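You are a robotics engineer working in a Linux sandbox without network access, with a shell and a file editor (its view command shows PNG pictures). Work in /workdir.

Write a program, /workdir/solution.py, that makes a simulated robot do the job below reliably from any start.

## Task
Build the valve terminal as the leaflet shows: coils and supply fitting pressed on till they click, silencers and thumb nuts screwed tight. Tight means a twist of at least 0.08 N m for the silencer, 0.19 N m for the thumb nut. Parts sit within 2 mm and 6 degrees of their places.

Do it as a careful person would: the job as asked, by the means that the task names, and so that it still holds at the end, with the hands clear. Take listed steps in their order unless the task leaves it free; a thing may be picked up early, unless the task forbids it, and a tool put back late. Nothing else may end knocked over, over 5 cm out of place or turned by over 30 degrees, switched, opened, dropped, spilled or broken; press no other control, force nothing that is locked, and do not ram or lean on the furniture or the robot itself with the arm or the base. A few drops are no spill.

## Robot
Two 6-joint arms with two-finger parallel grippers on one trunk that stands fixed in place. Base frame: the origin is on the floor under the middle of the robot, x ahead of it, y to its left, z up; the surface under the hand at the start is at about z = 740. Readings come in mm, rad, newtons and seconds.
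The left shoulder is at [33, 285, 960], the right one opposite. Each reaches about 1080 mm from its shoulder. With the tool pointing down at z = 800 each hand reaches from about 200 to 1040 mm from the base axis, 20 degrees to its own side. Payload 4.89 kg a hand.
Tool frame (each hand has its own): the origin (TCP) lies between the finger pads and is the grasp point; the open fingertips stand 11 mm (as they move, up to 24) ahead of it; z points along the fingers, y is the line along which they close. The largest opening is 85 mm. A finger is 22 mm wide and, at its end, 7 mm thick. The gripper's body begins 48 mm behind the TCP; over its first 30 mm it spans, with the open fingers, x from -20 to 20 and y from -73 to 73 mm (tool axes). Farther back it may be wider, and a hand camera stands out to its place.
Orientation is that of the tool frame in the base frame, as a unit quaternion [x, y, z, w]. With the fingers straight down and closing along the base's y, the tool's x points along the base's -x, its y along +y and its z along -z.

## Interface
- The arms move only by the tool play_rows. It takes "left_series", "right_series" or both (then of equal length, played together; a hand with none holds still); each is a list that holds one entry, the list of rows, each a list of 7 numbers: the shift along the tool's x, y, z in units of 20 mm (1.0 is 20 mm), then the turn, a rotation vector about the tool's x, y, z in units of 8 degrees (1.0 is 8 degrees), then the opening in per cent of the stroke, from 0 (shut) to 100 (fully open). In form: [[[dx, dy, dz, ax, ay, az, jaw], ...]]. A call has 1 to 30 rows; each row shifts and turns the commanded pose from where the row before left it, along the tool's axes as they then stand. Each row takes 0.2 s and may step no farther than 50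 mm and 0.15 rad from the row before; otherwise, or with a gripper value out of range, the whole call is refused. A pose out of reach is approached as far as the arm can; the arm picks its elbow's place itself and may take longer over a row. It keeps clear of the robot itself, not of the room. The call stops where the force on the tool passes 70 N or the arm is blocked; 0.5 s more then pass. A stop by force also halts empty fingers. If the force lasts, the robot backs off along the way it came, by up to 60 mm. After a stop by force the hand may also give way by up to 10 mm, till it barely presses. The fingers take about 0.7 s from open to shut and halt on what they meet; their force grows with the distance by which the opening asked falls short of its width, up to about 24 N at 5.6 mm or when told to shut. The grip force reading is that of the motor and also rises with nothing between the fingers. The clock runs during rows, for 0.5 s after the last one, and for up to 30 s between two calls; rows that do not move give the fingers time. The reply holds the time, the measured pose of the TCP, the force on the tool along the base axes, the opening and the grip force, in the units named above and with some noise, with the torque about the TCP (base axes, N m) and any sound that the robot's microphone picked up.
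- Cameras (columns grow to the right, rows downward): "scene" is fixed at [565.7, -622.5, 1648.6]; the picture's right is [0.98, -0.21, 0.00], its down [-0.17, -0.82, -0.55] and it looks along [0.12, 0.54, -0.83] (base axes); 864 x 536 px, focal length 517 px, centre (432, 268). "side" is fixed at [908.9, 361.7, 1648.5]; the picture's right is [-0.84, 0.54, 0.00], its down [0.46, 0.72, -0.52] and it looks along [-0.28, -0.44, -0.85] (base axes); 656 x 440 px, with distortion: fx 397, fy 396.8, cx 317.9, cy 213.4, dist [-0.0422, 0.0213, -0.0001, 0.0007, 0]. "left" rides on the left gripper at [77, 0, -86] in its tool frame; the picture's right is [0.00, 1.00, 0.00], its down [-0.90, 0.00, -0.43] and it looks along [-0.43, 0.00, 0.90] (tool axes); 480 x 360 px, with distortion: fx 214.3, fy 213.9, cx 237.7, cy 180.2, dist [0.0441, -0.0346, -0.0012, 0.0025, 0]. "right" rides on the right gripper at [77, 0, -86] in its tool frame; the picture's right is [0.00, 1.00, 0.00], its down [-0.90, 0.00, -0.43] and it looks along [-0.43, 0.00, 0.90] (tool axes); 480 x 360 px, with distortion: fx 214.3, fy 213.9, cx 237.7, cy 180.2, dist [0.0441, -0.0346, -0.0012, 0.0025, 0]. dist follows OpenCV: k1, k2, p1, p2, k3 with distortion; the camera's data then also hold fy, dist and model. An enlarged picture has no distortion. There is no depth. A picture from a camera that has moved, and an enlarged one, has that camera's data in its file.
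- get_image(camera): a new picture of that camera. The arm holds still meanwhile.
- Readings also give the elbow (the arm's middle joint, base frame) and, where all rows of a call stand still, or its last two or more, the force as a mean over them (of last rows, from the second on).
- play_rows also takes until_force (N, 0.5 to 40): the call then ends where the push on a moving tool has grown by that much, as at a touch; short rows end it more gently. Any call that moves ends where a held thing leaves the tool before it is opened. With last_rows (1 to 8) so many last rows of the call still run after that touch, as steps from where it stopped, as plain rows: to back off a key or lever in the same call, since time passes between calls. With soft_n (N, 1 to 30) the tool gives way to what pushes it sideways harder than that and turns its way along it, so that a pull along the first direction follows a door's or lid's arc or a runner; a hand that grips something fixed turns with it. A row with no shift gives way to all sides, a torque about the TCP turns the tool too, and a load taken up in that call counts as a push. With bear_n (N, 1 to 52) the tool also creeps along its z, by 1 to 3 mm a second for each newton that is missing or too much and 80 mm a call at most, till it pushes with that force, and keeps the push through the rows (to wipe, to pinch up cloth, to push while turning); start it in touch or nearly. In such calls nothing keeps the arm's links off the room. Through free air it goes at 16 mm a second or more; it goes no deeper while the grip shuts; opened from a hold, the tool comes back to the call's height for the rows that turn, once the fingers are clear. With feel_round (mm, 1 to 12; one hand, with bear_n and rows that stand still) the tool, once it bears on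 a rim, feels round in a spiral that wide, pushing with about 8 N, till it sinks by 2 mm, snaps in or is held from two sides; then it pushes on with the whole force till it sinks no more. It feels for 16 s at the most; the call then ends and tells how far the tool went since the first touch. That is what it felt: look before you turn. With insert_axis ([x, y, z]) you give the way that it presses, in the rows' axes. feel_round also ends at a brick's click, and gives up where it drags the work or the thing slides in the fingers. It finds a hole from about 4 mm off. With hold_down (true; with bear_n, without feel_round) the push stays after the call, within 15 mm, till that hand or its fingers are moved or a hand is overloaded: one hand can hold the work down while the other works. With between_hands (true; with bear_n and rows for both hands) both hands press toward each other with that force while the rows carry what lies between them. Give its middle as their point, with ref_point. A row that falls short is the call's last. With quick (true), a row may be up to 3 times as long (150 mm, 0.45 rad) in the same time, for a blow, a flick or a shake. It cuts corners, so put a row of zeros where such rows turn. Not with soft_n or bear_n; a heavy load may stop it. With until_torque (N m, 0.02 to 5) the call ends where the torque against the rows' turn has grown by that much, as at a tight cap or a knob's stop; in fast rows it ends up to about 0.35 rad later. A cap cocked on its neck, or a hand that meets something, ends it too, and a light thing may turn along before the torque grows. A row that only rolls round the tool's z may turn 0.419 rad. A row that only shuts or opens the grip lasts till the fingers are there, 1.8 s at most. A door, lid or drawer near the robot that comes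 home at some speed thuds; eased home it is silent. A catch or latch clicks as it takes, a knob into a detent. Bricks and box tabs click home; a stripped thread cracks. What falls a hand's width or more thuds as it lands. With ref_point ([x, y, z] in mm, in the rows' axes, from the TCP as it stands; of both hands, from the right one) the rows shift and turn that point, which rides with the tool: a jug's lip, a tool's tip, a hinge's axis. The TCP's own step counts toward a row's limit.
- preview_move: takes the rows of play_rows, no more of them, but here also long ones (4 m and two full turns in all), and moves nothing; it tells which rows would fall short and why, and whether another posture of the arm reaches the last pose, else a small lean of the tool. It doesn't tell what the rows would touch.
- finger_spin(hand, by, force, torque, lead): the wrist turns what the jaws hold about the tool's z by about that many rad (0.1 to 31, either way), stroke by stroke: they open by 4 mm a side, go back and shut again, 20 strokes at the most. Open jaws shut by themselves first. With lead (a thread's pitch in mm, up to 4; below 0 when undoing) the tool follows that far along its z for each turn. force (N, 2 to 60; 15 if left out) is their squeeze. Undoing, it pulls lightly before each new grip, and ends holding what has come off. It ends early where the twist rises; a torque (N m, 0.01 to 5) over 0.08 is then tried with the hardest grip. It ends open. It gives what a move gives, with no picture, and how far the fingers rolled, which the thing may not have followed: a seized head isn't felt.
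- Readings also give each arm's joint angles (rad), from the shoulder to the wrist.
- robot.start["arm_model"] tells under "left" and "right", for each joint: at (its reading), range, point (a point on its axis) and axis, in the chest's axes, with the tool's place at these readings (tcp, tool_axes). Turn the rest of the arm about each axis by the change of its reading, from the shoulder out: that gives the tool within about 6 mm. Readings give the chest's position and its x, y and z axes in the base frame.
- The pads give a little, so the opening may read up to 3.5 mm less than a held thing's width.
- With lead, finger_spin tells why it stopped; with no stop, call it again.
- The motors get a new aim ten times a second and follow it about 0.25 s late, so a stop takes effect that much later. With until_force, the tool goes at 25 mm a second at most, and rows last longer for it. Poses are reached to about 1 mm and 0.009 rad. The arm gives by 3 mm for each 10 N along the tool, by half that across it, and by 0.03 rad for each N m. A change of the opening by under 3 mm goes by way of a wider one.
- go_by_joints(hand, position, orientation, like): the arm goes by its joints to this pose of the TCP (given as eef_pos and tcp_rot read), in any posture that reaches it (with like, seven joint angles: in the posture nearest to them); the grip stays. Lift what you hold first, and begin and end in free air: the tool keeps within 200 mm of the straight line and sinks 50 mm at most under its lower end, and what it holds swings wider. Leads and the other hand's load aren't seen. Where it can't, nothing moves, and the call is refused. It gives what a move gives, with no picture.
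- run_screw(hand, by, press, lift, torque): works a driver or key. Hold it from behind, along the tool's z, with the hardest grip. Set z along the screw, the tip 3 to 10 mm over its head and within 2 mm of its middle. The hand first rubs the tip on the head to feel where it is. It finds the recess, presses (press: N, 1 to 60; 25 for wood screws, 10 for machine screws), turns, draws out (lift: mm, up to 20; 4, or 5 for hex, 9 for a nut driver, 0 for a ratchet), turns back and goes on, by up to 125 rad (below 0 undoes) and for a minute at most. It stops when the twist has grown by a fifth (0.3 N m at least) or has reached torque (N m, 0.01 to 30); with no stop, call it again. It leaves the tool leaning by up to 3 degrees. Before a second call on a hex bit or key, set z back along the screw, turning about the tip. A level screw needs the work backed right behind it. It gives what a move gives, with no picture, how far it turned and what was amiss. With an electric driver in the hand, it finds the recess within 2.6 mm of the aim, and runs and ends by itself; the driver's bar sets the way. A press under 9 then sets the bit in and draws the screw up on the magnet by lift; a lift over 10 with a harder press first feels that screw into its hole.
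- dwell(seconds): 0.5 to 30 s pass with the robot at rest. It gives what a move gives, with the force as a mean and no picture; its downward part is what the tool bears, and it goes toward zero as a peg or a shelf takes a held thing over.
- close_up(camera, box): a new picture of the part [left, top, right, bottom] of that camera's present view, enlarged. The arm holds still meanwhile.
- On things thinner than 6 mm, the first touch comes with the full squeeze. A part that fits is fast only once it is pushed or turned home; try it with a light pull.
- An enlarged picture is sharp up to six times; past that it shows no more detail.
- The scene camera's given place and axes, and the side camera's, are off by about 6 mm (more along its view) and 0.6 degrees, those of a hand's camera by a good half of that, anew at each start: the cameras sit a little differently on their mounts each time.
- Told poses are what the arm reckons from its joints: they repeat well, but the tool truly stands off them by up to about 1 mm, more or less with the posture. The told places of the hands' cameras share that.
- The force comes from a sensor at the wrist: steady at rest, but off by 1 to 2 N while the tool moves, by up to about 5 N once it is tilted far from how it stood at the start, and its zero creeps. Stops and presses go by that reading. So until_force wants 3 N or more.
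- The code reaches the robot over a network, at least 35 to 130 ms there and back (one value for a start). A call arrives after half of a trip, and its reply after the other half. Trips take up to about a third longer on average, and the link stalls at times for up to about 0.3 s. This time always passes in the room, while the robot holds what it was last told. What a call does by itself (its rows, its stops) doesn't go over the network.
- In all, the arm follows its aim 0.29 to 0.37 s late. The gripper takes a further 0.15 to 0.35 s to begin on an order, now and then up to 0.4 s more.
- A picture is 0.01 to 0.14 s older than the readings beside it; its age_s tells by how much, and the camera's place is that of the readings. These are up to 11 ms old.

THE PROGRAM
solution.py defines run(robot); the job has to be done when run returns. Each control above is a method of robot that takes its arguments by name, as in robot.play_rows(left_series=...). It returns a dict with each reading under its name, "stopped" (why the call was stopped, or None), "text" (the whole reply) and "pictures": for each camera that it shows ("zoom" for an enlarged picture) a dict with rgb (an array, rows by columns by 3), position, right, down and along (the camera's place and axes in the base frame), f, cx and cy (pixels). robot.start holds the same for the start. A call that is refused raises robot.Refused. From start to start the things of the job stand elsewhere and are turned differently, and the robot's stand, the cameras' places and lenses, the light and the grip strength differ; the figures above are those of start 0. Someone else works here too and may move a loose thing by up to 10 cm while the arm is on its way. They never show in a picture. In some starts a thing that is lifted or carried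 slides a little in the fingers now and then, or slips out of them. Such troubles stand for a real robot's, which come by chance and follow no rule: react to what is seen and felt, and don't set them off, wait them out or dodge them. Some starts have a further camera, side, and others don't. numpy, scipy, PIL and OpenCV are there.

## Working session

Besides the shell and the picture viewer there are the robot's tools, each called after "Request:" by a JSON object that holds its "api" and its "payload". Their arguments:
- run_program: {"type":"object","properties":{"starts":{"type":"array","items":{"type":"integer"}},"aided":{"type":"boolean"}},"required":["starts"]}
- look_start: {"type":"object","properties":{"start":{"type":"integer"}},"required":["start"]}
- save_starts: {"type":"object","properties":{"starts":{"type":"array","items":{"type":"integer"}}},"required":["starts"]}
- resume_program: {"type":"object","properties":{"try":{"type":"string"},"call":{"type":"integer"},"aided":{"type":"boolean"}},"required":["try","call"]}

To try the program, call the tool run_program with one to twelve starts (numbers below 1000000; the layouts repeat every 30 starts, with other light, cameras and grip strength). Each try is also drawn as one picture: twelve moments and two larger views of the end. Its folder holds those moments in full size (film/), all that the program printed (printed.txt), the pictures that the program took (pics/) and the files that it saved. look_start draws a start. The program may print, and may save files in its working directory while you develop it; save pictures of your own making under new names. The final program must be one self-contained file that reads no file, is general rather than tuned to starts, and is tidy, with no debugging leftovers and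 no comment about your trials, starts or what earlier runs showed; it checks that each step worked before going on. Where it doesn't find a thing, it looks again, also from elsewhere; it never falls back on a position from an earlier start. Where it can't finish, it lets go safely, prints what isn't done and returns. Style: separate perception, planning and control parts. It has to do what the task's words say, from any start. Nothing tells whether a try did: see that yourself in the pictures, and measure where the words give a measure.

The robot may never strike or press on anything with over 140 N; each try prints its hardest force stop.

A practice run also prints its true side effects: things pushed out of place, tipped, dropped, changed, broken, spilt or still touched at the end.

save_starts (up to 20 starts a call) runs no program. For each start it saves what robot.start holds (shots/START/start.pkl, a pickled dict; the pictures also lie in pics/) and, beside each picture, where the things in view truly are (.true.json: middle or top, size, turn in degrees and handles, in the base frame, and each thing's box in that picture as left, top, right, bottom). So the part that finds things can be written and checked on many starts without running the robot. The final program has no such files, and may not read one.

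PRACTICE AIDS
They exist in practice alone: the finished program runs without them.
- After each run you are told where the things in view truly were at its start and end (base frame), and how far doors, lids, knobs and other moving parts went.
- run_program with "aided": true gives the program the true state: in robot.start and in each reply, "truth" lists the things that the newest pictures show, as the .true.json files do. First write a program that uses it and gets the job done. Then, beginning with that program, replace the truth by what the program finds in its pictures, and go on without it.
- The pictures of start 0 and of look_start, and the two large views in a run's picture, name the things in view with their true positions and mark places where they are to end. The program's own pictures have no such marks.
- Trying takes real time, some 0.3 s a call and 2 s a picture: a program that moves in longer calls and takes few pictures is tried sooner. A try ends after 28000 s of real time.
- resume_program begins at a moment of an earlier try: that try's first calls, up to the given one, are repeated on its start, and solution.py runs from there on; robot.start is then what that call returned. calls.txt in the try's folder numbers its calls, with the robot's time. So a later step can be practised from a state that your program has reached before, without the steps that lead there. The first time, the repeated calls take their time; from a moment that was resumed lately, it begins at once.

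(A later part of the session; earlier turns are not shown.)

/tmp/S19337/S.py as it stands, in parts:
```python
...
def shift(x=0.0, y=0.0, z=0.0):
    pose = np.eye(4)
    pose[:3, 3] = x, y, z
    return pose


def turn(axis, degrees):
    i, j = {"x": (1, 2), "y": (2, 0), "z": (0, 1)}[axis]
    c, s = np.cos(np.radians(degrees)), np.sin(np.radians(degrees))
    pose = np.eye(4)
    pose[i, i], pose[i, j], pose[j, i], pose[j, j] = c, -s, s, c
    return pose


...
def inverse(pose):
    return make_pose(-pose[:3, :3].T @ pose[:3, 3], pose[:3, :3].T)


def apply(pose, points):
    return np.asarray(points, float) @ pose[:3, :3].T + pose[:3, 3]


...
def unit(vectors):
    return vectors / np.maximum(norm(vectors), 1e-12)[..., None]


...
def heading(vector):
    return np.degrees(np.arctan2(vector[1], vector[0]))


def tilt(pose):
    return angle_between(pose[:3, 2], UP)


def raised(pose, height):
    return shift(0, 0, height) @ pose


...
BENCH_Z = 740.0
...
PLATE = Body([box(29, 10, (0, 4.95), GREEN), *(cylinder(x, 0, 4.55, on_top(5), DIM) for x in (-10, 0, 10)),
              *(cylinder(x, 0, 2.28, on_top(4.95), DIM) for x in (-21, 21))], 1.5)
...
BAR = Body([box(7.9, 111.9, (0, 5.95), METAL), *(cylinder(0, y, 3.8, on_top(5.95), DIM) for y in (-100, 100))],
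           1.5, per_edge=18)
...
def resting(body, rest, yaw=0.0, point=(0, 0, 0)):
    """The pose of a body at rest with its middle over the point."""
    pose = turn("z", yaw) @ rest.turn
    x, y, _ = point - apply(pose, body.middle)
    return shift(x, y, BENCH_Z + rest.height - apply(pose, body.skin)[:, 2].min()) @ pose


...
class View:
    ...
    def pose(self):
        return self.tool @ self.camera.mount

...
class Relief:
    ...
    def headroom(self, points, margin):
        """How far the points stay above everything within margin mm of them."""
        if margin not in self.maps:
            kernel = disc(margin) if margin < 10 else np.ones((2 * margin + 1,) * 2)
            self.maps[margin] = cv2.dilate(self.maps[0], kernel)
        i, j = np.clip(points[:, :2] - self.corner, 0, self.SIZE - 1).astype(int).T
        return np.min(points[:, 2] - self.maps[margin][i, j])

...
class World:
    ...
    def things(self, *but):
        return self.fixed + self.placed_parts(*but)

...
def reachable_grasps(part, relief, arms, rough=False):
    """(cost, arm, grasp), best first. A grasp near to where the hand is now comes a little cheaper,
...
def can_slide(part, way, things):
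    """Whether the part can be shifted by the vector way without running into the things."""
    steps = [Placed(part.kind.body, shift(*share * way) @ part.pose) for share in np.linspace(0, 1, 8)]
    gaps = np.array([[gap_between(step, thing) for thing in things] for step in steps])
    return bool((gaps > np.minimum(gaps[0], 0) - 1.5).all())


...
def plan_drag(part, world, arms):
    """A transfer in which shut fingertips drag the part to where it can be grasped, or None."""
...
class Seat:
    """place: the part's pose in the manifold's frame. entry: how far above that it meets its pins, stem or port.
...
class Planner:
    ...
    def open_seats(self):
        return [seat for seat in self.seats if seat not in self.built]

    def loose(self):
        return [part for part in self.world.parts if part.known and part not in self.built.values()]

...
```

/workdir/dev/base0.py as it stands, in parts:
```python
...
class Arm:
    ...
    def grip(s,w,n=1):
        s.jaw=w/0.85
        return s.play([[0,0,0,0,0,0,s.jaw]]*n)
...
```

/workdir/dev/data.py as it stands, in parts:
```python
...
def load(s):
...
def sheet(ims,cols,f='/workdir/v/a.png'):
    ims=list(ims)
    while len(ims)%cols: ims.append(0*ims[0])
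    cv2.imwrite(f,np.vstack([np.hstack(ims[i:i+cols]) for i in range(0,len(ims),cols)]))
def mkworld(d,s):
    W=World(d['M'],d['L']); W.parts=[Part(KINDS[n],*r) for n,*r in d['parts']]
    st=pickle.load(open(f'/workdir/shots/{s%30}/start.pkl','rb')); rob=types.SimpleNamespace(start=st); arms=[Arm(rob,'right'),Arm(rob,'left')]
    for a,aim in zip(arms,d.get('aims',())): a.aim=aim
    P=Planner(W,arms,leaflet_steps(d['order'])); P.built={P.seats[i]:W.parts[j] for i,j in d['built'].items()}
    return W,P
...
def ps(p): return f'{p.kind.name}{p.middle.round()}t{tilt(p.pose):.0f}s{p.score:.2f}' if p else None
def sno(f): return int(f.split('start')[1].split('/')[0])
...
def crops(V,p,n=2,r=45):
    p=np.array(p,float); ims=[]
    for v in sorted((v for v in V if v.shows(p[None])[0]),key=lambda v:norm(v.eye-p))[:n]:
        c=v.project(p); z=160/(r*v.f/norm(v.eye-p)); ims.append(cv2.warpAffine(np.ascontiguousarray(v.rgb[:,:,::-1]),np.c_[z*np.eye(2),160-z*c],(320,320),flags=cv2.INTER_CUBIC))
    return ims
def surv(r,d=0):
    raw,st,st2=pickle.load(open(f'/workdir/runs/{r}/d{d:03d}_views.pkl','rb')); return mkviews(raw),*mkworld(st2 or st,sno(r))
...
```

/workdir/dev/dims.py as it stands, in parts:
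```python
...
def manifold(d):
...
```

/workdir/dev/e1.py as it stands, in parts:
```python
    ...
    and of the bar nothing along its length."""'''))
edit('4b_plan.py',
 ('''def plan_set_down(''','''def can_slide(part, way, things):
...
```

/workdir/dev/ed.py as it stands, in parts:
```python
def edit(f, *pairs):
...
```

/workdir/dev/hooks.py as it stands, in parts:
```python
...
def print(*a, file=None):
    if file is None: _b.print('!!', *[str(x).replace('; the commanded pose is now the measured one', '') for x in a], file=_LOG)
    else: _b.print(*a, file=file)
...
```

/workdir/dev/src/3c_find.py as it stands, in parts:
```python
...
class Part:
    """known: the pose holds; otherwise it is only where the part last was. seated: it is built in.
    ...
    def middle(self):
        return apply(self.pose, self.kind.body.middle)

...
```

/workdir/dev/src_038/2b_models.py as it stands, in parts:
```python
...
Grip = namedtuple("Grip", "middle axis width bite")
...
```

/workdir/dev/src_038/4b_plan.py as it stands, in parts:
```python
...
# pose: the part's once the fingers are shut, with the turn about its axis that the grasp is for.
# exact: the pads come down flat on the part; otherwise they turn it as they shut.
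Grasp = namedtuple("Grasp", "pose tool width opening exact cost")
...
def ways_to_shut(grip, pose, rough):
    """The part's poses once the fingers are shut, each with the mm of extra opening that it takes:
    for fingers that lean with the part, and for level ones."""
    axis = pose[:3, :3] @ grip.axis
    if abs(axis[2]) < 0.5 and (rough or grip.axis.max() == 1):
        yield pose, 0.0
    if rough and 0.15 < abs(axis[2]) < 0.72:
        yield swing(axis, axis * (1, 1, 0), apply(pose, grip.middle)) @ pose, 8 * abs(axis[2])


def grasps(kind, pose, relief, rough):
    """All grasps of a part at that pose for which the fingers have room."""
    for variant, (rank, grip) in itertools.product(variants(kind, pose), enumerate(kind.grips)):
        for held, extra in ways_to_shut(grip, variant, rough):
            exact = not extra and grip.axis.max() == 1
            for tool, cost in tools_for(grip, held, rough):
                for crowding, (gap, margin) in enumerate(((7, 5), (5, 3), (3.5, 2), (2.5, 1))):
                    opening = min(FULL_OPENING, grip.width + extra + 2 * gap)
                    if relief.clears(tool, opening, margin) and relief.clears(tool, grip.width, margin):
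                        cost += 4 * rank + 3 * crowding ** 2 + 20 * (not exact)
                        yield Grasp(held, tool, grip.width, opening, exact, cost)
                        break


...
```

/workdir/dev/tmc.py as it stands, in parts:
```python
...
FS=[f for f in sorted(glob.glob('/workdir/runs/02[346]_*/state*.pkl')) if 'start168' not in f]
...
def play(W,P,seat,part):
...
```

```bash
cd /workdir; sed -n 117,260p runs/044_start241/log.txt | grep -E -v '^   #[0-9]+ [0-9]+s [lr] [0-9]+ ' | cut -c1-200; ls runs/044_start241 | head -40; ls runs/044_start241/pics | wc -l; sed -n 1,200p dev/data.py | grep -A3 "^def "
```

```text
== call 136 built 3 sim 465s real 588s cpu 58s
look d17 seal plate[583. 334. 742.]t0s0.91 moved [-0.3  0.3  0.  -0.3  0.   0.9] True
pick seal plate left final w 58 72.0 lean 0 cost 3 
hold d18 [0.1 0.1 0.1 0.2 0.5 0.2] True 0.82
base d19 [-0.  -0.4  0.3 -0.1  0.  -0.1] 0.93
in seal plate True [0.1 0.3 1. ] calls 3
base d20 [ 0.1 -0.2  0.1 -0.1  0.1 -0.1] 0.86
confirm d21 seal plate [-0.  -0.4  0.  -0.   0.  -0.1] 0.88
== call 155 built 4 sim 504s real 627s cpu 61s
look d22 seal plate[716. 198. 742.]t0s0.92 moved [ 0.3 -0.2  0.7 -0.8 -0.2 -0.2] True
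pick seal plate left final w 58 72.0 lean 0 cost 2 
!! Trouble: the left hand didn't get to its place (stopped in row 10 (left hand): the held thing left the tool)
review d23 [720.  42.] 2 1s
stray seal plate[714.  64. 772.]t3s0.83 3s
== call 171 built 4 sim 539s real 658s cpu 67s
look d24 seal plate[597. 255. 753.]t0s0.92 moved [-0.3 -0.2  2.3 -0.   0.4  0.4] True
pick seal plate left final w 58 72.0 lean 0 cost 3 
!! Trouble: the left hand didn't get to its place (stopped in row 1 (left hand): the held thing left the tool)
review d25 [722. -36.] 2 1s seal plate[747. -58. 765.]t2s0.88
== call 186 built 4 sim 578s real 691s cpu 70s
look d26 seal plate[747. -58. 767.]t0s0.95 moved [-0.1  0.2  1.9 -1.3  0.6 -0.1] True
pick seal plate left final w 58 68.0 lean 0 cost 7 
!! Trouble: the left hand didn't get to its place (stopped in row 4 (left hand): the held thing left the tool)
review d27 [723. -37.] 2 1s
stray seal plate[728. -60. 765.]t1s0.83 4s
== call 198 built 4 sim 610s real 734s cpu 77s
look d28 seal plate[728. -60. 766.]t0s0.91 moved [-0.2  0.2  1.6  1.1  0.5 -0.1] True
pick seal plate left final w 58 68.0 lean 10 cost 14 
hold d29 [ 0.2  0.1  0.1 -0.2  0.6 -0.2] True 0.75
base d30 [ 0.   0.6  0.1 -0.   0.  -0.1] 0.91
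in seal plate True [ 0.  -0.7  1.5] calls 2
base d31 [ 0.1  0.6 -0.2 -0.   0.  -0.1] 0.86
confirm d32 seal plate [-0.1  0.6  0.   0.  -0.  -0.1] 0.88
== call 214 built 5 sim 641s real 769s cpu 79s
look d33 seal plate[550. 142. 744.]t3s0.82 moved [-0.3  0.2  1.8 -0.2 -2.7 -2.9] True
pick seal plate left final w 20 34.0 lean 3 cost 6 
hold d34 [-0.2  0.1  0.  -0.2 -0.1 -0.1] True 0.93
base d35 [ 0.6  0.3  0.2 -0.1  0.  -0. ] 0.9
in seal plate True [-0.2 -0.2  1. ] calls 4
base d36 [ 0.7  0.2 -0.1 -0.1  0.  -0.1] 0.86
confirm d37 seal plate [ 0.4 -0.   0.  -0.  -0.  -0. ] 0.95
== call 234 built 6 sim 677s real 806s cpu 82s
!! Trouble: no hand can get at the seal plate
== call 235 built 6 sim 687s real 821s cpu 89s
review d38 [714.  65.] 2 1s
stray seal plate[714.  64. 772.]t4s0.77 0s
!! Trouble: no hand can get at the seal plate
== call 239 built 6 sim 695s real 843s cpu 96s
review d39 [714.  64.] 2 1s
stray seal plate[714.  64. 771.]t6s0.78 0s
!! Trouble: no hand can get at the seal plate
== call 243 built 6 sim 712s real 863s cpu 104s
review d40 [714.  64.] 2 1s
stray seal plate[ 719. -110.  766.]t0s0.03 1s
review d41 [714.  64.] 3 1s
stray seal plate[709.  57. 810.]t75s0.27 4s
review d42 [742. 125.] 2 0s
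calls.txt
d000_views.pkl
d001_views.pkl
d002_look.jpg
d002_look.pkl
d003_hold.jpg
d003_hold.pkl
d004_base.jpg
d005_base.jpg
d006_done.jpg
d006_done.pkl
d007_look.jpg
d007_look.pkl
d008_hold.jpg
d008_hold.pkl
d009_base.jpg
d010_base.jpg
d011_done.jpg
d011_done.pkl
d012_look.jpg
d012_look.pkl
d013_hold.jpg
d013_hold.pkl
d014_base.jpg
d015_base.jpg
d016_done.jpg
d016_done.pkl
d017_look.jpg
d017_look.pkl
d018_hold.jpg
d018_hold.pkl
d019_base.jpg
d020_base.jpg
d021_done.jpg
d021_done.pkl
d022_look.jpg
d022_look.pkl
d023_views.pkl
d024_look.jpg
d024_look.pkl
232
def source(parts='*'):
    return ''.join(open(f).read() for f in sorted(glob.glob('/workdir/dev/src/*.py')))
_d=f'/tmp/S{os.getpid()}'; os.makedirs(_d,exist_ok=True); open(_d+'/S.py','w').write(source()); sys.path.insert(0,_d)
import S
--
def mkview(d,cam):
    v=View.__new__(View); v.rgb=d['rgb']; v.f=d['f']; v.centre=d['centre']; v.size=np.array(v.rgb.shape[1::-1]); v.tool=d['tool']; v.opening=d['opening']; v.camera=cam; return v
def runs():
    r={}
    for f in sorted(glob.glob('/workdir/runs/*/views.pkl')): r[int(f.split('start')[1].split('/')[0])]=os.path.dirname(f)
    return r
def load(s):
    p=runs()[s]; raw=pickle.load(open(p+'/views.pkl','rb')); cams={h:Camera() for h in('left','right')}
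    V=[(h,t,mkview(d,cams[h])) for h,t,d in raw]
    if not os.path.exists(p+'/cal.pkl'):
--
def ortho(views,Ms,z,xr,yr,res=1.0):
    xs=np.arange(xr[1],xr[0],-res); ys=np.arange(yr[1],yr[0],-res)
    P=grid(xs,ys,[z]); best=np.full(len(P),1e9); out=np.zeros((len(P),3),np.float32)
    for h,v in views:
--
def u8(im): return np.ascontiguousarray(np.uint8(np.clip(im*150,0,255))[:,:,::-1])
KINDS={k.name:k for k in [SUPPLY_FITTING,SILENCERS,SEAL_PLATES,*VALVES.values(),COILS,CLAMP_BAR,THUMB_NUTS]}
def hits(v,body,pose,others=(),size=320,reach=.8):
    o=visible_outline(v,body,pose,others)
    px=v.project(apply(pose,body.corners)); c=(px.min(0)+px.max(0))/2; z=size/(np.ptp(px,axis=0).max()*1.2+6)
    A=np.c_[z*np.eye(2),size/2-z*c]; im=cv2.warpAffine(np.ascontiguousarray(v.rgb[:,:,::-1]),A,(size,size),flags=cv2.INTER_CUBIC)
--
def sheet(ims,cols,f='/workdir/v/a.png'):
    ims=list(ims)
    while len(ims)%cols: ims.append(0*ims[0])
    cv2.imwrite(f,np.vstack([np.hstack(ims[i:i+cols]) for i in range(0,len(ims),cols)]))
def mkworld(d,s):
    W=World(d['M'],d['L']); W.parts=[Part(KINDS[n],*r) for n,*r in d['parts']]
    st=pickle.load(open(f'/workdir/shots/{s%30}/start.pkl','rb')); rob=types.SimpleNamespace(start=st); arms=[Arm(rob,'right'),Arm(rob,'left')]
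    for a,aim in zip(arms,d.get('aims',())): a.aim=aim
--
def mkviews(raw):
    cams={}
    return [mkview(d,cams.setdefault(c[0].tobytes(),Camera(*c))) for d,c in raw]
def ps(p): return f'{p.kind.name}{p.middle.round()}t{tilt(p.pose):.0f}s{p.score:.2f}' if p else None
def sno(f): return int(f.split('start')[1].split('/')[0])
import json
def picview(f,cam,opening=85.):
    j=json.load(open(f.replace('.png','.json'))); R=np.c_[j['right'],j['down'],j['along']]; u,_,vt=np.linalg.svd(R)
    return View(dict(rgb=cv2.imread(f)[:,:,::-1].copy(),**j),make_pose(j['position'],u@vt)@inverse(CAMERA_MOUNT),opening,cam)
def crops(V,p,n=2,r=45):
    p=np.array(p,float); ims=[]
    for v in sorted((v for v in V if v.shows(p[None])[0]),key=lambda v:norm(v.eye-p))[:n]:
        c=v.project(p); z=160/(r*v.f/norm(v.eye-p)); ims.append(cv2.warpAffine(np.ascontiguousarray(v.rgb[:,:,::-1]),np.c_[z*np.eye(2),160-z*c],(320,320),flags=cv2.INTER_CUBIC))
--
def surv(r,d=0):
    raw,st,st2=pickle.load(open(f'/workdir/runs/{r}/d{d:03d}_views.pkl','rb')); return mkviews(raw),*mkworld(st2 or st,sno(r))
def near(V,p,n=3):
    p=np.array(p,float); vs=sorted((v for v in V if v.shows(p[None])[0]),key=lambda v:norm(v.eye-p)); return [v for v in vs if v.camera is vs[0].camera][:n]
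```

```bash
cd /workdir/dev; export OMP_NUM_THREADS=1 OPENBLAS_NUM_THREADS=1; cat > t241.py <<'E'
from data import *
V,W,arms=surv('044_start241',38)[:3]
p=(713,64,772)
sheet(crops(V,p,2,60),2)
for q in W.parts: print(ps(q), q.known)
print(W.manifold.round(2))
E
timeout 200 python t241.py; ls ../runs/044_start241/*.pkl | grep state; cat src/2b_models.py
```

```text
supply fitting[706.  82. 776.]t0s0.85 True
silencer[750.  82. 784.]t0s0.67 True
silencer[ 750. -192.  784.]t0s0.63 True
seal plate[714.  65. 771.]t1s0.77 False
seal plate[722. -36. 766.]t0s0.91 True
seal plate[722. -74. 766.]t0s0.82 True
seal plate[722.   2. 766.]t0s0.91 True
blue valve[865. 179. 759.]t1s0.70 True
red valve[860. 272. 759.]t1s0.73 True
gold valve[833.  12. 760.]t0s0.79 True
blue valve[639. -67. 760.]t1s0.62 True
coil[ 839. -286.  754.]t0s0.88 True
coil[ 539. -385.  754.]t0s0.87 True
coil[ 837. -354.  754.]t0s0.86 True
coil[ 654. -356.  754.]t0s0.84 True
clamp bar[560. -63. 748.]t2s0.95 True
thumb nut[ 825. -210.  747.]t0s0.89 True
thumb nut[ 831. -122.  747.]t0s0.81 True
[[  1.     0.     0.   721.89]
 [ -0.     1.     0.   -55.38]
 [  0.     0.     1.   763.  ]
 [  0.     0.     0.     1.  ]]
../runs/044_start241/state110.pkl
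../runs/044_start241/state136.pkl
../runs/044_start241/state155.pkl
../runs/044_start241/state171.pkl
../runs/044_start241/state186.pkl
../runs/044_start241/state198.pkl
../runs/044_start241/state214.pkl
../runs/044_start241/state234.pkl
../runs/044_start241/state235.pkl
../runs/044_start241/state239.pkl
../runs/044_start241/state243.pkl
../runs/044_start241/state314.pkl
../runs/044_start241/state62.pkl
../runs/044_start241/state82.pkl
# The manifold's frame: the origin lies on its bright face, amid the four stations; x points to the rear,
# y toward station 1. Each part's frame: the origin lies in its underside, on its bore or between its holes.

BENCH_Z = 740.0
MANIFOLD_HEIGHT = 24.0
STATIONS = (57, 19, -19, -57)
SUPPLY_PORT = (-16, 137)
EXHAUST_PORTS = ((28, 137), (28, -137))
STUDS = ((-2, 100), (-2, -100))
POST_TOP, STUD_TOP, PIN_TOP = 34.8, 53.2, 10.0
VALVE_X, STEM_X, STEM_FOOT, STEM_TOP = -0.7, 41.5, 14.0, 41.0


def ring(x, y, outer, inner, z):
    return [cylinder(x, y, outer, on_top(z), METAL), cylinder(x, y, inner, on_top(z, 2), BLACK)]


def pin(x, y, radius, z, paint):
    shoulder = z[1] - 0.45 * radius
    return [cylinder(x, y, radius, (z[0], shoulder), paint), cylinder(x, y, 0.67 * radius, (shoulder, z[1]), paint)]


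def manifold_body():
    solids = [box((-33.9, 45.6), 82, (-24, 0), METAL), *ring(*SUPPLY_PORT, 7.55, 5, 6.2)]
    for ends, port, stud in zip(((82, 157), (-157, -82)), EXHAUST_PORTS, STUDS):
        solids += [*bevelled(box((-34, 45.8), ends, (-24, 5.8), BLACK), 1), *ring(*port, 7.55, 5, 6.2),
                   cylinder(*stud, 7, (5.8, POST_TOP), VAGUE), *pin(*stud, 2.95, (POST_TOP, STUD_TOP), METAL)]
    for y in STATIONS:
        solids += [cylinder(x, y, 2.6, on_top(0), BLACK) for x in (-10, 0, 10)]
        solids += [cylinder(x, y, 1.9, (0, 9.5), DIM) for x in (-21, 21)]
        solids.append(box((-44, -33.9), (y - 13, y + 13), (-19, -6), VAGUE))
    return Body(solids, 3)


def valve_body(paint):
    return Body([box(29, 9.85, (0, 30), paint), box((29, 64.9), 9.85, (0, 13.85), paint),
                 *bevelled(box((-34, -28), 9.4, (0, 28.5), BLACK), 0.7),
                 *pin(STEM_X, 0, 3.92, (13.85, STEM_TOP), METAL),
                 cylinder(19, 0, 3, on_top(30.35), WHITE), box((-25.5, -14.5), 8, on_top(30.3), WHITE)])


MANIFOLD = manifold_body()
PLATE = Body([box(29, 10, (0, 4.95), GREEN), *(cylinder(x, 0, 4.55, on_top(5), DIM) for x in (-10, 0, 10)),
              *(cylinder(x, 0, 2.28, on_top(4.95), DIM) for x in (-21, 21))], 1.5)
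COIL = Body([*bevelled(box((-10, 13.8), 9.9, (0, 28), BLACK), 1), *bevelled(box((13, 21.8), 7, (7, 22.8), METAL), 0.4),
             *ring(0, 0, 7.04, 4.2, 28.5)], 1.5)
BAR = Body([box(7.9, 111.9, (0, 5.95), METAL), *(cylinder(0, y, 3.8, on_top(5.95), DIM) for y in (-100, 100))],
           1.5, per_edge=18)
NUT = Body([cylinder(0, 0, 6.5, (0, 4), METAL), cylinder(0, 0, 12.1, (4, 14), METAL),
            cylinder(0, 0, 3.3, on_top(14.1), DIM), cylinder(0, 0, 3.3, (-0.02, 0.1), DIM)], 1.5)
SILENCER = Body([cylinder(0, 0, 4.6, (0, 7.8), BLACK), cylinder(0, 0, 8.2, (7.8, 13), BLACK),
                 cylinder(0, 0, 8, (13, 41), SHADED), cylinder(0, 0, 7.6, (41, 42.1), CREAM),
                 cylinder(0, 0, 6, (42.1, 42.9), CREAM)], 1.5)
FITTING = Body([cylinder(0, 0, 4.4, (0, 7), METAL), cylinder(0, 0, 6.95, (7, 21.1), METAL),
                cylinder(0, 0, 7.1, (21.1, 26), BLUE), cylinder(0, 0, 2.9, on_top(26), DIM)], 1.5)

# A rest is a way of lying on the bench: a turn, a height above the bench, and after how many degrees about
# the vertical it looks the same (0 for a round thing). A kind's first rest is the way up that it is built in.
# In a slanted rest the part is propped up; without the prop it falls into its first rest.
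# A grip closes along an axis in the part's frame; the fingertips reach bite mm below its middle.
# A part counts as found where the share "sure" of its outline shows.
Rest = namedtuple("Rest", "turn height period", defaults=(0.0, 360))
Grip = namedtuple("Grip", "middle axis width bite")
Kind = namedtuple("Kind", "name body paint sure rests grips")

X, Y, Z = np.eye(3)
RACK_HEIGHT = 11.0
UPRIGHT = np.eye(4)
ROUND_RESTS = (Rest(UPRIGHT, 0, 0), Rest(turn("y", 90)), Rest(turn("y", 180), 0, 0))
BOX_RESTS = tuple(Rest(turn("x", roll)) for roll in (0, 90, -90))
FLAT_RESTS = (Rest(UPRIGHT, 0, 180), Rest(UPRIGHT, RACK_HEIGHT, 180))

SUPPLY_FITTING = Kind("supply fitting", FITTING, BLUE, 0.58, ROUND_RESTS,
                      (Grip((0, 0, 18), Y, 14, 6), Grip((0, 0, 13), Z, 26, 5)))
SILENCERS = Kind("silencer", SILENCER, CREAM, 0.52, ROUND_RESTS,
                 (Grip((0, 0, 30), Y, 16, 7), Grip((0, 0, 17), Y, 16, 6), Grip((0, 0, 21.5), Z, 43, 5)))
SEAL_PLATES = Kind("seal plate", PLATE, GREEN, 0.65,
                   (*FLAT_RESTS, Rest(turn("y", 19)), Rest(turn("x", 42)), Rest(turn("x", 90))),
                   (Grip((0, 0, 2.5), X, 58, 1.7), *(Grip((x, 0, 2.5), Y, 20, 1.7) for x in (0, -12, 12)),
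                    *(Grip((x, 5, 2.5), Z, 5, 3) for x in (0, -20, 20))))
VALVES = {paint: Kind(f"{name} valve", valve_body(paint), paint, sure, BOX_RESTS,
                      (*(Grip((x, 0, 24), Y, 20, 6) for x in (4, -10, 16)), Grip((5.7, 0, 27), X, 79, 5),
                       *(Grip((x, 0, 15), Z, 30, 5) for x in (4, -12))))
          for name, paint, sure in (("blue", BLUE, 0.6), ("red", RED, 0.6), ("gold", GOLD, 0.53))}
COILS = Kind("coil", COIL, BLACK, 0.62, (*BOX_RESTS, *(Rest(turn("y", pitch)) for pitch in (-90, 90, 180))),
             (Grip((1, 0, 21), Y, 20, 6), Grip((6, 0, 18), X, 32, 5), Grip((2, 0, 14), Z, 28, 5),
              *(Grip((6, -1.5 * side, 16), unit(X + 0.6 * side * Y), 35, 6) for side in (-1, 1))))
CLAMP_BAR = Kind("clamp bar", BAR, METAL, 0.65,
                 (*FLAT_RESTS, Rest(turn("x", 3.7)), Rest(turn("y", 54)), Rest(turn("y", 90), 0, 180)),
                 (*(Grip((0, y, 3), X, 16, 2.2) for y in (0, -20, 20, -40, 40)),
                  *(Grip((-4, y, 3), Z, 6, 3) for y in (0, -30, 30))))
THUMB_NUTS = Kind("thumb nut", NUT, METAL, 0.58, ROUND_RESTS, (Grip((0, 0, 9), Y, 24.5, 4), Grip((0, 0, 7), Z, 14, 2)))


def resting(body, rest, yaw=0.0, point=(0, 0, 0)):
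    """The pose of a body at rest with its middle over the point."""
    pose = turn("z", yaw) @ rest.turn
    x, y, _ = point - apply(pose, body.middle)
    return shift(x, y, BENCH_Z + rest.height - apply(pose, body.skin)[:, 2].min()) @ pose


def variants(kind, pose):
    """The poses in which the part looks just the same."""
    period = kind.rests[0].period
    if period == 0 and 20 < tilt(pose) < 160:
        return [pose @ turn("z", heading(-pose[2, :3]))]
    return [pose @ turn("z", spin) for spin in range(0, 360, period or 15)]


# What else belongs to the workbench, in the manifold's frame but with z = 0 on the bench.
WORK_AREA = Body([box((-225, 330), 470, (-10, 110), VAGUE)])
RACKS = Body([box((-143, -108), (180, 370), (0, RACK_HEIGHT), METAL),
              box((-154, -124), (-346, -190), (0, RACK_HEIGHT), METAL),
              *(box((-153, -113), (y - 12, y + 12), (0, RACK_HEIGHT), METAL) for y in (-70, 70)),
              box((-3, 15), 174, (0, 10), METAL)])
MARKINGS = Body([box((-235, 500), y, (-1, 0), VAGUE) for y in ((-369, -358), (-382, -379), (423, 437))] +
                [box((x - 1, x + 1), (-552, -380), (-1, 0), VAGUE) for x in (-184, 146)] +
                [box((-260, -228), 600, (-1, 0), VAGUE)])
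NEXT_STATION = Body([*(cylinder(x, y, 22, (0, 28), VAGUE) for x in (21, 101) for y in (-426, -506)),
                     *(cylinder(x, y, 11, (0, 25), VAGUE) for x in (-139, -59) for y in (-426, -506)),
                     box((-200, 120), (-900, -580), (0, 110), VAGUE)])

# The leaflet's frame: the origin lies amid its lower edge, x runs up the sheet. Two of its panels show
# the valves of stations 1 to 4 in full colour.
LEAFLET_LEAN = turn("y", -60)
LEAFLET = Body([box((0, 305), 213.5, (-2, 0), WHITE),
                *(box((30, 58), y, on_top(0), BLACK) for y in ((-191, -165), (-106.5, -80)))], 8)
LEAFLET_FOOT = Body([box((x, 195), 213.5, (-1, 1.5 * x), VAGUE) for x in range(0, 31, 6)], 8)
LEAFLET_VALVES = (((138, 149), (135, 140), (132, 131), (129, 122)),
                  ((47.5, -115.3), (47.5, -128.7), (47.5, -142), (47.5, -155.5)))
NEXT_LEAFLET = shift(200, -675) @ LEAFLET_LEAN


def tip_reach(opening):
    """How far the fingertips stand ahead of the TCP; they swing on links 57.5 mm long."""
    return np.sqrt(57.5 ** 2 - (opening / 2 - 5.7) ** 2) - 32.8


def both_sides(x, y, z):
    return [box(x, y, z, BLACK), box(x, (-y[1], -y[0]), z, BLACK)]


@lru_cache(maxsize=64)
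def pads(opening):
    """The two pads with their rounded corners."""
    half, tip = opening / 2, tip_reach(opening)
    return Body([solid for a in np.radians([0, 22, 45, 68, 90]) for solid in
                 both_sides(6 + 5 * np.cos(a), (half, half + 6.6), (tip - 37.5, tip - 5 + 5 * np.sin(a)))], 1)


@lru_cache(maxsize=256)
def fingers(opening):
    """Pads, fingers, links and palm in the tool's frame."""
    half, tip = opening / 2, tip_reach(opening)
    return Body([*both_sides(11, (half, half + 7.5), (tip - 37.5, tip)),
                 *both_sides(8, (half + 7, half + 15), (tip - 42, tip - 6)),
                 *both_sides(18, (half, half + 23), (tip - 58, tip - 38)),
                 *both_sides(15, (half + 22, half + 35), (tip - 58, tip - 43)),
                 *both_sides(20, (half * 0.6, half * 0.7 + 44), (tip - 75, tip - 58)),
                 box(20, 72, (-95, -48), BLACK)])


FULL_OPENING = 85.0

# The rest of the hand: the palm, the camera on its bracket, the socket opposite and the wrist.
HAND = Body([box(20, 72, (-95, -48), VAGUE), box((20, 98), 26, (-124, -82), VAGUE),
             box((-55, -20), 16, (-124, -86), VAGUE), cylinder(0, 0, 45, (-240, -80), VAGUE)], 12)
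```

View /workdir/v/a.png

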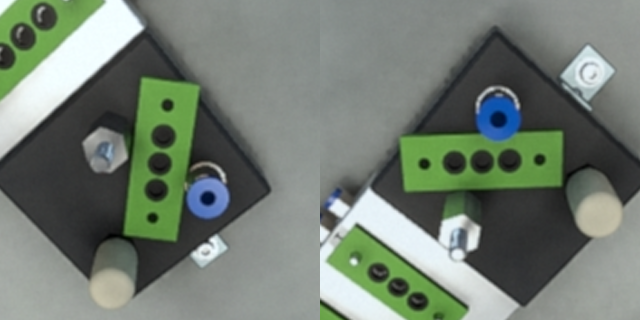

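```bash
cd /workdir/dev; export OMP_NUM_THREADS=1 OPENBLAS_NUM_THREADS=1; cat > t241.py <<'E'
from data import *
V,W,arms=surv('044_start241',38)[:3]
part=W.parts[3]; part.known=True
relief=W.relief(part)
print(apply(inverse(W.manifold),part.middle), heading(part.pose[:3,0]))
for length,angle in itertools.product((30,50,75),range(0,360,45)):
    d=(W.bench@turn('z',angle))[:3,0]; target=shift(*length*d)@part.pose
    a=can_slide(part,length*d,W.things(part))
    b=a and len(reachable_grasps(Part(part.kind, shift(*-5*d)@target),relief,arms))
    c=a and len(reachable_grasps(Part(part.kind, shift(*-5*d)@target),relief,arms,True))
    print(length,angle,a,b,c)
E
timeout 200 python t241.py; ls t*.py; grep -n "def gap_between" -A8 src/*.py
```

```text
[ -8.13 119.99   7.96] 42.28041347886602
30 0 False False False
30 45 False False False
30 90 False False False
30 135 False False False
30 180 False False False
t.py
t1.py
t181.py
t2.py
t241.py
tbar.py
tbar2.py
tbar3.py
tcal.py
tcol.py
tconf.py
tfind.py
thold.py
thold2.py
tleaf.py
tlook.py
tmc.py
tmc2.py
tplan.py
tq.py
tround.py
truth.py
tstray.py
tsurv.py
src/3c_find.py:182:def gap_between(a, b):
src/3c_find.py-183-    """The distance from one placed thing to another, or infinity if they are far apart."""
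src/3c_find.py-184-    if norm(apply(a.pose, a.body.middle) - apply(b.pose, b.body.middle)) > a.body.radius + b.body.radius:
src/3c_find.py-185-        return np.inf
src/3c_find.py-186-    return b.body.distance(apply(inverse(b.pose) @ a.pose, a.body.skin)).min()
src/3c_find.py-187-
src/3c_find.py-188-
src/3c_find.py-189-def floats(thing, others):
src/3c_find.py-190-    """From 0 for a thing that touches the bench or one of the others to 1 for one that plainly hangs in the air."""Traceback (most recent call last):
  File "/workdir/dev/t241.py", line 9, in <module>
    b=a and len(reachable_grasps(Part(part.kind, shift(*-5*d)@target),relief,arms))
                ~~~~~~~~~~~~~~~~^^^^^^^^^^^^^^^^^^^^^^^^^^^^^^^^^^^^^^^^^^^^^^^^^^
  File "/tmp/S20019/S.py", line 1428, in reachable_grasps
    for grasp, arm in itertools.product(grasps(part.kind, part.pose, relief, rough), arms):
                      ~~~~~~~~~~~~~~~~~^^^^^^^^^^^^^^^^^^^^^^^^^^^^^^^^^^^^^^^^^^^^^^^^^^^
TypeError: 'Planner' object is not iterable
```

```bash
cd /workdir/dev; export OMP_NUM_THREADS=1 OPENBLAS_NUM_THREADS=1; grep -A8 "^def mkworld" data.py; cat tmc.py tmc2.py; sed -i 's/^V,W,arms=.*/V,W,P=surv("044_start241",38)[:3]; arms=P.arms/' t241.py; timeout 200 python t241.py
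```

```text
def mkworld(d,s):
    W=World(d['M'],d['L']); W.parts=[Part(KINDS[n],*r) for n,*r in d['parts']]
    st=pickle.load(open(f'/workdir/shots/{s%30}/start.pkl','rb')); rob=types.SimpleNamespace(start=st); arms=[Arm(rob,'right'),Arm(rob,'left')]
    for a,aim in zip(arms,d.get('aims',())): a.aim=aim
    P=Planner(W,arms,leaflet_steps(d['order'])); P.built={P.seats[i]:W.parts[j] for i,j in d['built'].items()}
    return W,P
def mkviews(raw):
    cams={}
    return [mkview(d,cams.setdefault(c[0].tobytes(),Camera(*c))) for d,c in raw]
from data import *
import time
# tmc.py seed0 seed1 : a part of the next seat lands at random; plans on till it is built in
FS=[f for f in sorted(glob.glob('/workdir/runs/02[346]_*/state*.pkl')) if 'start168' not in f]
def case(seed):
    g=np.random.default_rng(seed)
    while 1:
        f=g.choice(FS); st=pickle.load(open(f,'rb'))
        if len(st['built'])<18 and all(p[3] for p in st['parts']): break
    W,P=mkworld(st,sno(f)); seat=P.open_seats()[0]; L=[p for p in P.loose() if p.kind is seat.kind]; part=L[g.integers(len(L))]
    for p in L:
        if p is not part: p.kind=p.kind._replace(sure=p.kind.sure+1e-9); P.seats.append(Seat(p.kind,seat.place,0,0,seat.lean))
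    k=part.kind; rests=[r for r in k.rests if not r.height and round(tilt(r.turn))%90==0]; R=W.relief(part); a=part.middle; b=P.goal(seat)[:3,3]
    while 1:
        pt=a+(b-a)*g.random()+g.normal(0,25,3) if g.random()<.6 else a+100*g.random()**.5*turn('z',g.random()*360)[:3,0]
        pose=resting(k.body,rests[g.integers(len(rests))],g.random()*360,pt)
        if R.headroom(apply(pose,k.body.skin),1)>-.5 and apply(inverse(W.bench),pt)[0]>-215: break
    part.pose=pose
    return W,P,seat,part
def play(W,P,seat,part):
    txt=''
    for n in range(12):
        try: p,plan=P.choose(seat)
        except (Trouble,Lost): return txt+'NONE'
        T=plan()
        if T.final: return txt
        txt+=('' if p is part else f'({p.kind.name})')+T.arm.hand[0]+('d' if not T.grasp.width else '')+f't{tilt(T.target):.0f} '
        p.pose=T.target
        if 1<tilt(p.pose)<80: p.pose=resting(p.kind.body,p.kind.rests[0],heading(p.pose[:3,0]),p.middle)
        if T.grasp.width: P.stops.append((p,p.middle))
    return txt+'LOOP'
if __name__=='__main__':
    C=Counter()
    for seed in range(int(sys.argv[1]),int(sys.argv[2])):
        W,P,seat,part=case(seed); t=time.time(); d=f'{seed} {part.kind.name} M{W.manifold[:2,3].round()} at{apply(inverse(W.bench),part.middle)[:2].round()} t{tilt(part.pose):.0f} b{len(P.built)}'
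        r=play(W,P,seat,part); C[r[-4:] if r[-4:].isupper() else len(r.split())]+=1
        if len(r.split())>3 or r[-4:].isupper(): print(d,r,f'{time.time()-t:.0f}s',flush=True)
    print(dict(C))
from tmc import *
def case(seed):
    g=np.random.default_rng(seed)
    while 1:
        f=g.choice(FS); st=pickle.load(open(f,'rb'))
        if len(st['built'])<18 and all(p[3] for p in st['parts']): break
    W,P=mkworld(st,sno(f)); seat=P.open_seats()[0]; L=[p for p in P.loose() if p.kind is seat.kind]; part=L[g.integers(len(L))]
    for p in L:
        if p is not part: p.kind=p.kind._replace(sure=p.kind.sure+1e-9); P.seats.append(Seat(p.kind,seat.place,0,0,seat.lean))
    k=part.kind; rests=[r for r in k.rests if not r.height and round(tilt(r.turn))%90==0]; R=W.relief(part); a=part.middle; b=P.goal(seat)[:3,3]
    while 1:
        pt=b+(a-b)*g.random()*.5+g.normal(0,35,3)
        pose=resting(k.body,rests[g.integers(len(rests))],g.random()*360,pt)
        if R.headroom(apply(pose,k.body.skin),1)>-.5 and R.headroom(apply(pose,k.body.skin),8)<-.5 and apply(inverse(W.bench),pt)[0]>-215: break
    part.pose=pose
    return W,P,seat,part
if __name__=='__main__':
    C=Counter()
    seeds=range(int(sys.argv[1]),int(sys.argv[2])) if sys.argv[1]!='l' else map(int,sys.argv[2:])
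    for seed in seeds:
        W,P,seat,part=case(seed); t=time.time(); d=f'{seed} {part.kind.name} M{W.manifold[:2,3].round()} at{apply(inverse(W.bench),part.middle)[:2].round()} t{tilt(part.pose):.0f} b{len(P.built)}'
        r=play(W,P,seat,part); C[r[-4:] if r[-4:].isupper() else len(r.split())]+=1
        if len(r.split())>4 or r[-4:].isupper() or sys.argv[1]=='l': print(d,r,f'{time.time()-t:.0f}s',flush=True)
    print(dict(C))
[ -8.13 119.99   7.96] 42.28041347886602
30 0 False False False
30 45 False False False
30 90 False False False
30 135 False False False
30 180 False False False
30 225 True 32 208
30 270 False False False
30 315 False False False
50 0 False False False
50 45 False False False
50 90 False False False
50 135 False False False
50 180 False False False
50 225 True 172 460
50 270 False False False
50 315 False False False
75 0 False False False
75 45 False False False
75 90 False False False
75 135 False False False
75 180 False False False
75 225 True 270 818
75 270 False False False
75 315 False False False
```

```bash
cd /workdir/dev; export OMP_NUM_THREADS=1 OPENBLAS_NUM_THREADS=1; cat > tmc3.py <<'E'
from tmc import *
# parts that land on top of the terminal
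def case(seed):
    g=np.random.default_rng(seed)
    while 1:
        f=g.choice(FS); st=pickle.load(open(f,'rb'))
        if len(st['built'])<18 and all(p[3] for p in st['parts']): break
    W,P=mkworld(st,sno(f)); seat=P.open_seats()[0]; L=[p for p in P.loose() if p.kind is seat.kind]; part=L[g.integers(len(L))]
    for p in L:
        if p is not part: p.kind=p.kind._replace(sure=p.kind.sure+1e-9); P.seats.append(Seat(p.kind,seat.place,0,0,seat.lean))
    k=part.kind; rests=[r for r in k.rests if not r.height and round(tilt(r.turn))%90==0]; R=W.relief(part)
    if k.body in(PLATE,BAR): rests=rests[:1]
    for _ in range(4000):
        pt=apply(W.manifold,(g.uniform(-34,60),g.uniform(-157,157),0))
        pose=resting(k.body,rests[g.integers(len(rests))],g.random()*360,pt)
        pose=raised(pose,-R.headroom(apply(pose,k.body.skin),0))
        sk=apply(pose,k.body.skin); i,j=(sk[:,:2]-R.corner).astype(int).T
        c=sk[sk[:,2]-R.maps[0][i,j]<.7][:,:2]
        if len(c)>3 and cv2.pointPolygonTest(cv2.convexHull(np.float32(c)),tuple(map(float,pt[:2])),True)>1.5: break
    else: return None
    part.pose=pose
    return W,P,seat,part
if __name__=='__main__':
    C=Counter()
    seeds=range(int(sys.argv[1]),int(sys.argv[2])) if sys.argv[1]!='l' else map(int,sys.argv[2:])
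    for seed in seeds:
        c=case(seed)
        if not c: continue
        W,P,seat,part=c; t=time.time(); d=f'{seed} {part.kind.name} M{W.manifold[:2,3].round()} at{apply(inverse(W.manifold),part.middle).round()} t{tilt(part.pose):.0f} h{heading(part.pose[:3,0]):.0f} b{len(P.built)}'
        r=play(W,P,seat,part); C[r[-4:] if r[-4:].isupper() else len(r.split())]+=1
        if len(r.split())>4 or r[-4:].isupper() or 'd' in r or sys.argv[1]=='l': print(d,r,f'{time.time()-t:.0f}s',flush=True)
    print(dict(C))
E
(timeout 500 python -u tmc3.py 0 150 > /tmp/a.txt 2>&1 &) ; timeout 500 python -u tmc3.py 150 300 > /tmp/b.txt 2>&1; sleep 5; cat /tmp/a.txt /tmp/b.txt
```

```text
153 coil M[672. -55.] at[-24. 112.  22.] t90 h138 b13 rdt90 rt0  5s
165 coil M[822.  94.] at[20. 85. 16.] t90 h-21 b14 ldt90 lt0  5s
```

```bash
cd /workdir/dev; export OMP_NUM_THREADS=1 OPENBLAS_NUM_THREADS=1; timeout 100 python -u tmc3.py l $(seq 0 30)
```

```text
0 coil M[822.  -5.] at[  -9. -144.   20.] t0 h-67 b13  0s
1 clamp bar M[822.  95.] at[37. 12. 50.] t0 h119 b15  1s
2 seal plate M[822.  -5.] at[ 27. -29.   3.] t0 h-174 b4  0s
3 seal plate M[672.  95.] at[-25. -21.   8.] t0 h172 b6  1s
4 silencer M[722.  94.] at[ 14. 150.  27.] t180 h-151 b2 lt90 lt0  15s
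5 seal plate M[672.  -5.] at[ -30. -142.    8.] t0 h-0 b6  1s
6 coil M[722. -55.] at[ -2. -41.  51.] t90 h135 b14 rt0  2s
7 silencer M[672. -55.] at[ 41. -10.  21.] t180 h-80 b1 lt90 lt0  19s
8 thumb nut M[722. -55.] at[  3. -20.  48.] t180 h-46 b16 rt90 lt0  12s
9 thumb nut M[672.  -5.] at[-6. 76. 48.] t180 h102 b17 rt90 rt0  11s
10 silencer M[722.  -5.] at[-21.  59.  21.] t0 h-57 b1  3s
11 seal plate M[771.  45.] at[ -29. -146.    8.] t0 h-55 b6  1s
12 coil M[822.  -5.] at[-12.  54.  45.] t90 h41 b12 lt90 lt0  4s
13 silencer M[722.  -5.] at[43. -1. 21.] t0 h-80 b2  3s
14 thumb nut M[771.  45.] at[-0. 64. 48.] t180 h130 b17 lt90 rt0  11s
15 coil M[672. -55.] at[ 10. -26.  50.] t0 h-36 b11  0s
16 seal plate M[823.  -5.] at[   1. -139.    8.] t0 h-109 b3  0s
17 coil M[722.  94.] at[-19.  18.  49.] t180 h-47 b14 rt90 lt0  4s
```

```bash
cd /workdir/dev; export OMP_NUM_THREADS=1 OPENBLAS_NUM_THREADS=1; cat > tmc4.py <<'E'
from data import *
import time
V,W,P=surv('044_start241',38)[:3]; arms=P.arms
part=W.parts[3]; part.known=True; R=W.relief(part); k=part.kind; g=np.random.default_rng(1); C=Counter(); p0=part.pose; t=time.time()
for n in range(int(sys.argv[1])):
    while n:
        pt=apply(W.manifold,(g.uniform(-34,46),g.uniform(85,157)*g.choice([1,1,-1]),0))
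        pose=raised(resting(k.body,k.rests[0],g.random()*360,pt),W.manifold[2,3]+6.3-BENCH_Z)
        if R.headroom(apply(pose,k.body.skin),0)>-.3: break
    part.pose=pose if n else p0
    r='direct' if reachable_grasps(part,R,arms) else 'rough' if reachable_grasps(part,R,arms,True) else 'drag' if plan_drag(part,W,arms) else 'NONE'
    C[r]+=1
    if r in('NONE',) or not n: print(n,r,apply(inverse(W.manifold),part.middle).round(),round(heading(part.pose[:3,0])),flush=True)
print(C,time.time()-t)
E
timeout 500 python -u tmc4.py 400
```

```text
0 NONE [ -8. 120.   8.] 42
161 NONE [  7. 139.   9.] 64
323 NONE [-10. 117.   9.] -136
Counter({'direct': 344, 'rough': 43, 'drag': 10, 'NONE': 3}) 58.543434381484985
```

```bash
cd /workdir/dev; export OMP_NUM_THREADS=1 OPENBLAS_NUM_THREADS=1; cat > e.py <<'E'
from ed import edit
edit('2b_models.py',
 ('''the fingertips reach bite mm below its middle.
''','''the fingertips reach bite mm below its middle.
# A makeshift grip only serves to get the part out of a tight spot.
'''),
 ('"middle axis width bite")','"middle axis width bite makeshift", defaults=(False,))'),
 ('''*(Grip((x, 5, 2.5), Z, 5, 3) for x in (0, -20, 20))))''','''*(Grip((x, 5, 2.5), Z, 5, 3) for x in (0, -20, 20)),
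                    *(Grip((x, 0, 2.5), Y, 20, 1.7, makeshift=True) for x in (-24, 24))))'''),
 ('''*(Grip((6, -1.5 * side, 16), unit(X + 0.6 * side * Y), 35, 6) for side in (-1, 1))))''','''*(Grip((6, -1.5 * side, 16), unit(X + 0.6 * side * Y), 35, 6, makeshift=True) for side in (-1, 1))))'''))
edit('4b_plan.py',
 ('(rough or grip.axis.max() == 1)','(rough or not grip.makeshift)'),
 ('exact = not extra and grip.axis.max() == 1','exact = not (extra or grip.makeshift)'),
 ('otherwise they turn it as they shut','otherwise they may turn it as they shut'))
E
python e.py; awk 'length>120' src/*.py; timeout 500 python -u tmc4.py 400; ./mk.sh 044_start241/state234.pkl 8
```

```text
0 rough [ -8. 120.   8.] 42
Counter({'direct': 344, 'rough': 56}) 58.815733671188354
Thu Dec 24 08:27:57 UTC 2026
```

Request:
{"api": "resume_program", "payload": {"try": "044_start241", "call": 234}}

```text
start 241: the program ran to its end; ended at 825 s after 65 calls; force stops 0; side effects: none; picture: runs/045_start241/film.png
truly, at the start (base frame, mm): seal plate middle [583.0, 334.0, 742.0], turned -78.0 degrees; blue valve middle [640.0, -67.0, 760.0], turned 157.0 degrees; seal plate middle [596.0, 255.0, 753.0], turned -100.0 degrees; red valve middle [859.0, 272.0, 760.0], turned -114.0 degrees; seal plate middle [715.0, 198.0, 742.0], turned -72.0 degrees; gold valve middle [834.0, 12.0, 760.0], turned -10.0 degrees; seal plate middle [550.0, 143.0, 744.0], turned -91.0 degrees; blue valve middle [865.0, 180.0, 760.0], turned -121.0 degrees; clamp bar middle [560.0, -64.0, 750.0], turned -104.0 degrees; solenoid coil middle [840.0, -285.0, 754.0], turned 17.0 degrees; solenoid coil middle [540.0, -385.0, 754.0], turned 102.0 degrees; solenoid coil middle [656.0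, -356.0, 754.0], turned 100.0 degrees; solenoid coil middle [838.0, -354.0, 754.0], turned -122.0 degrees; silencer middle [747.0, -316.0, 761.0], turned 171.0 degrees; thumb nut middle [826.0, -209.0, 747.0], turned 33.0 degrees; silencer middle [708.0, -297.0, 761.0], turned 121.0 degrees
truly, at the end (base frame, mm): seal plate middle [722.0, 2.0, 766.0], turned -90.0 degrees; blue valve middle [737.0, 2.0, 789.0], turned -90.0 degrees; seal plate middle [722.0, -36.0, 766.0], turned -90.0 degrees; red valve middle [859.0, 272.0, 760.0], turned -114.0 degrees; seal plate middle [722.0, -112.0, 766.0], turned 90.0 degrees; gold valve middle [834.0, 12.0, 760.0], turned -10.0 degrees; seal plate middle [722.0, -74.0, 766.0], turned -90.0 degrees; blue valve middle [865.0, 180.0, 760.0], turned -121.0 degrees; clamp bar middle [560.0, -64.0, 750.0], turned -104.0 degrees; solenoid coil middle [840.0, -285.0, 754.0], turned 17.0 degrees; solenoid coil middle [540.0, -385.0, 754.0], turned 102.0 degrees; solenoid coil middle [656.0, -356.0, 754.0], turned 100.0 degrees; solenoid coil middle [838.0, -354.0, 754.0], turned -122.0 degrees; silencer middle [750.0, -192.0, 785.0], turned 159.0 degrees; thumb nut middle [826.0, -209.0, 747.0], turned 33.0 degrees; silencer middle [750.0, 82.0, 785.0], turned 99.0 degrees
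```

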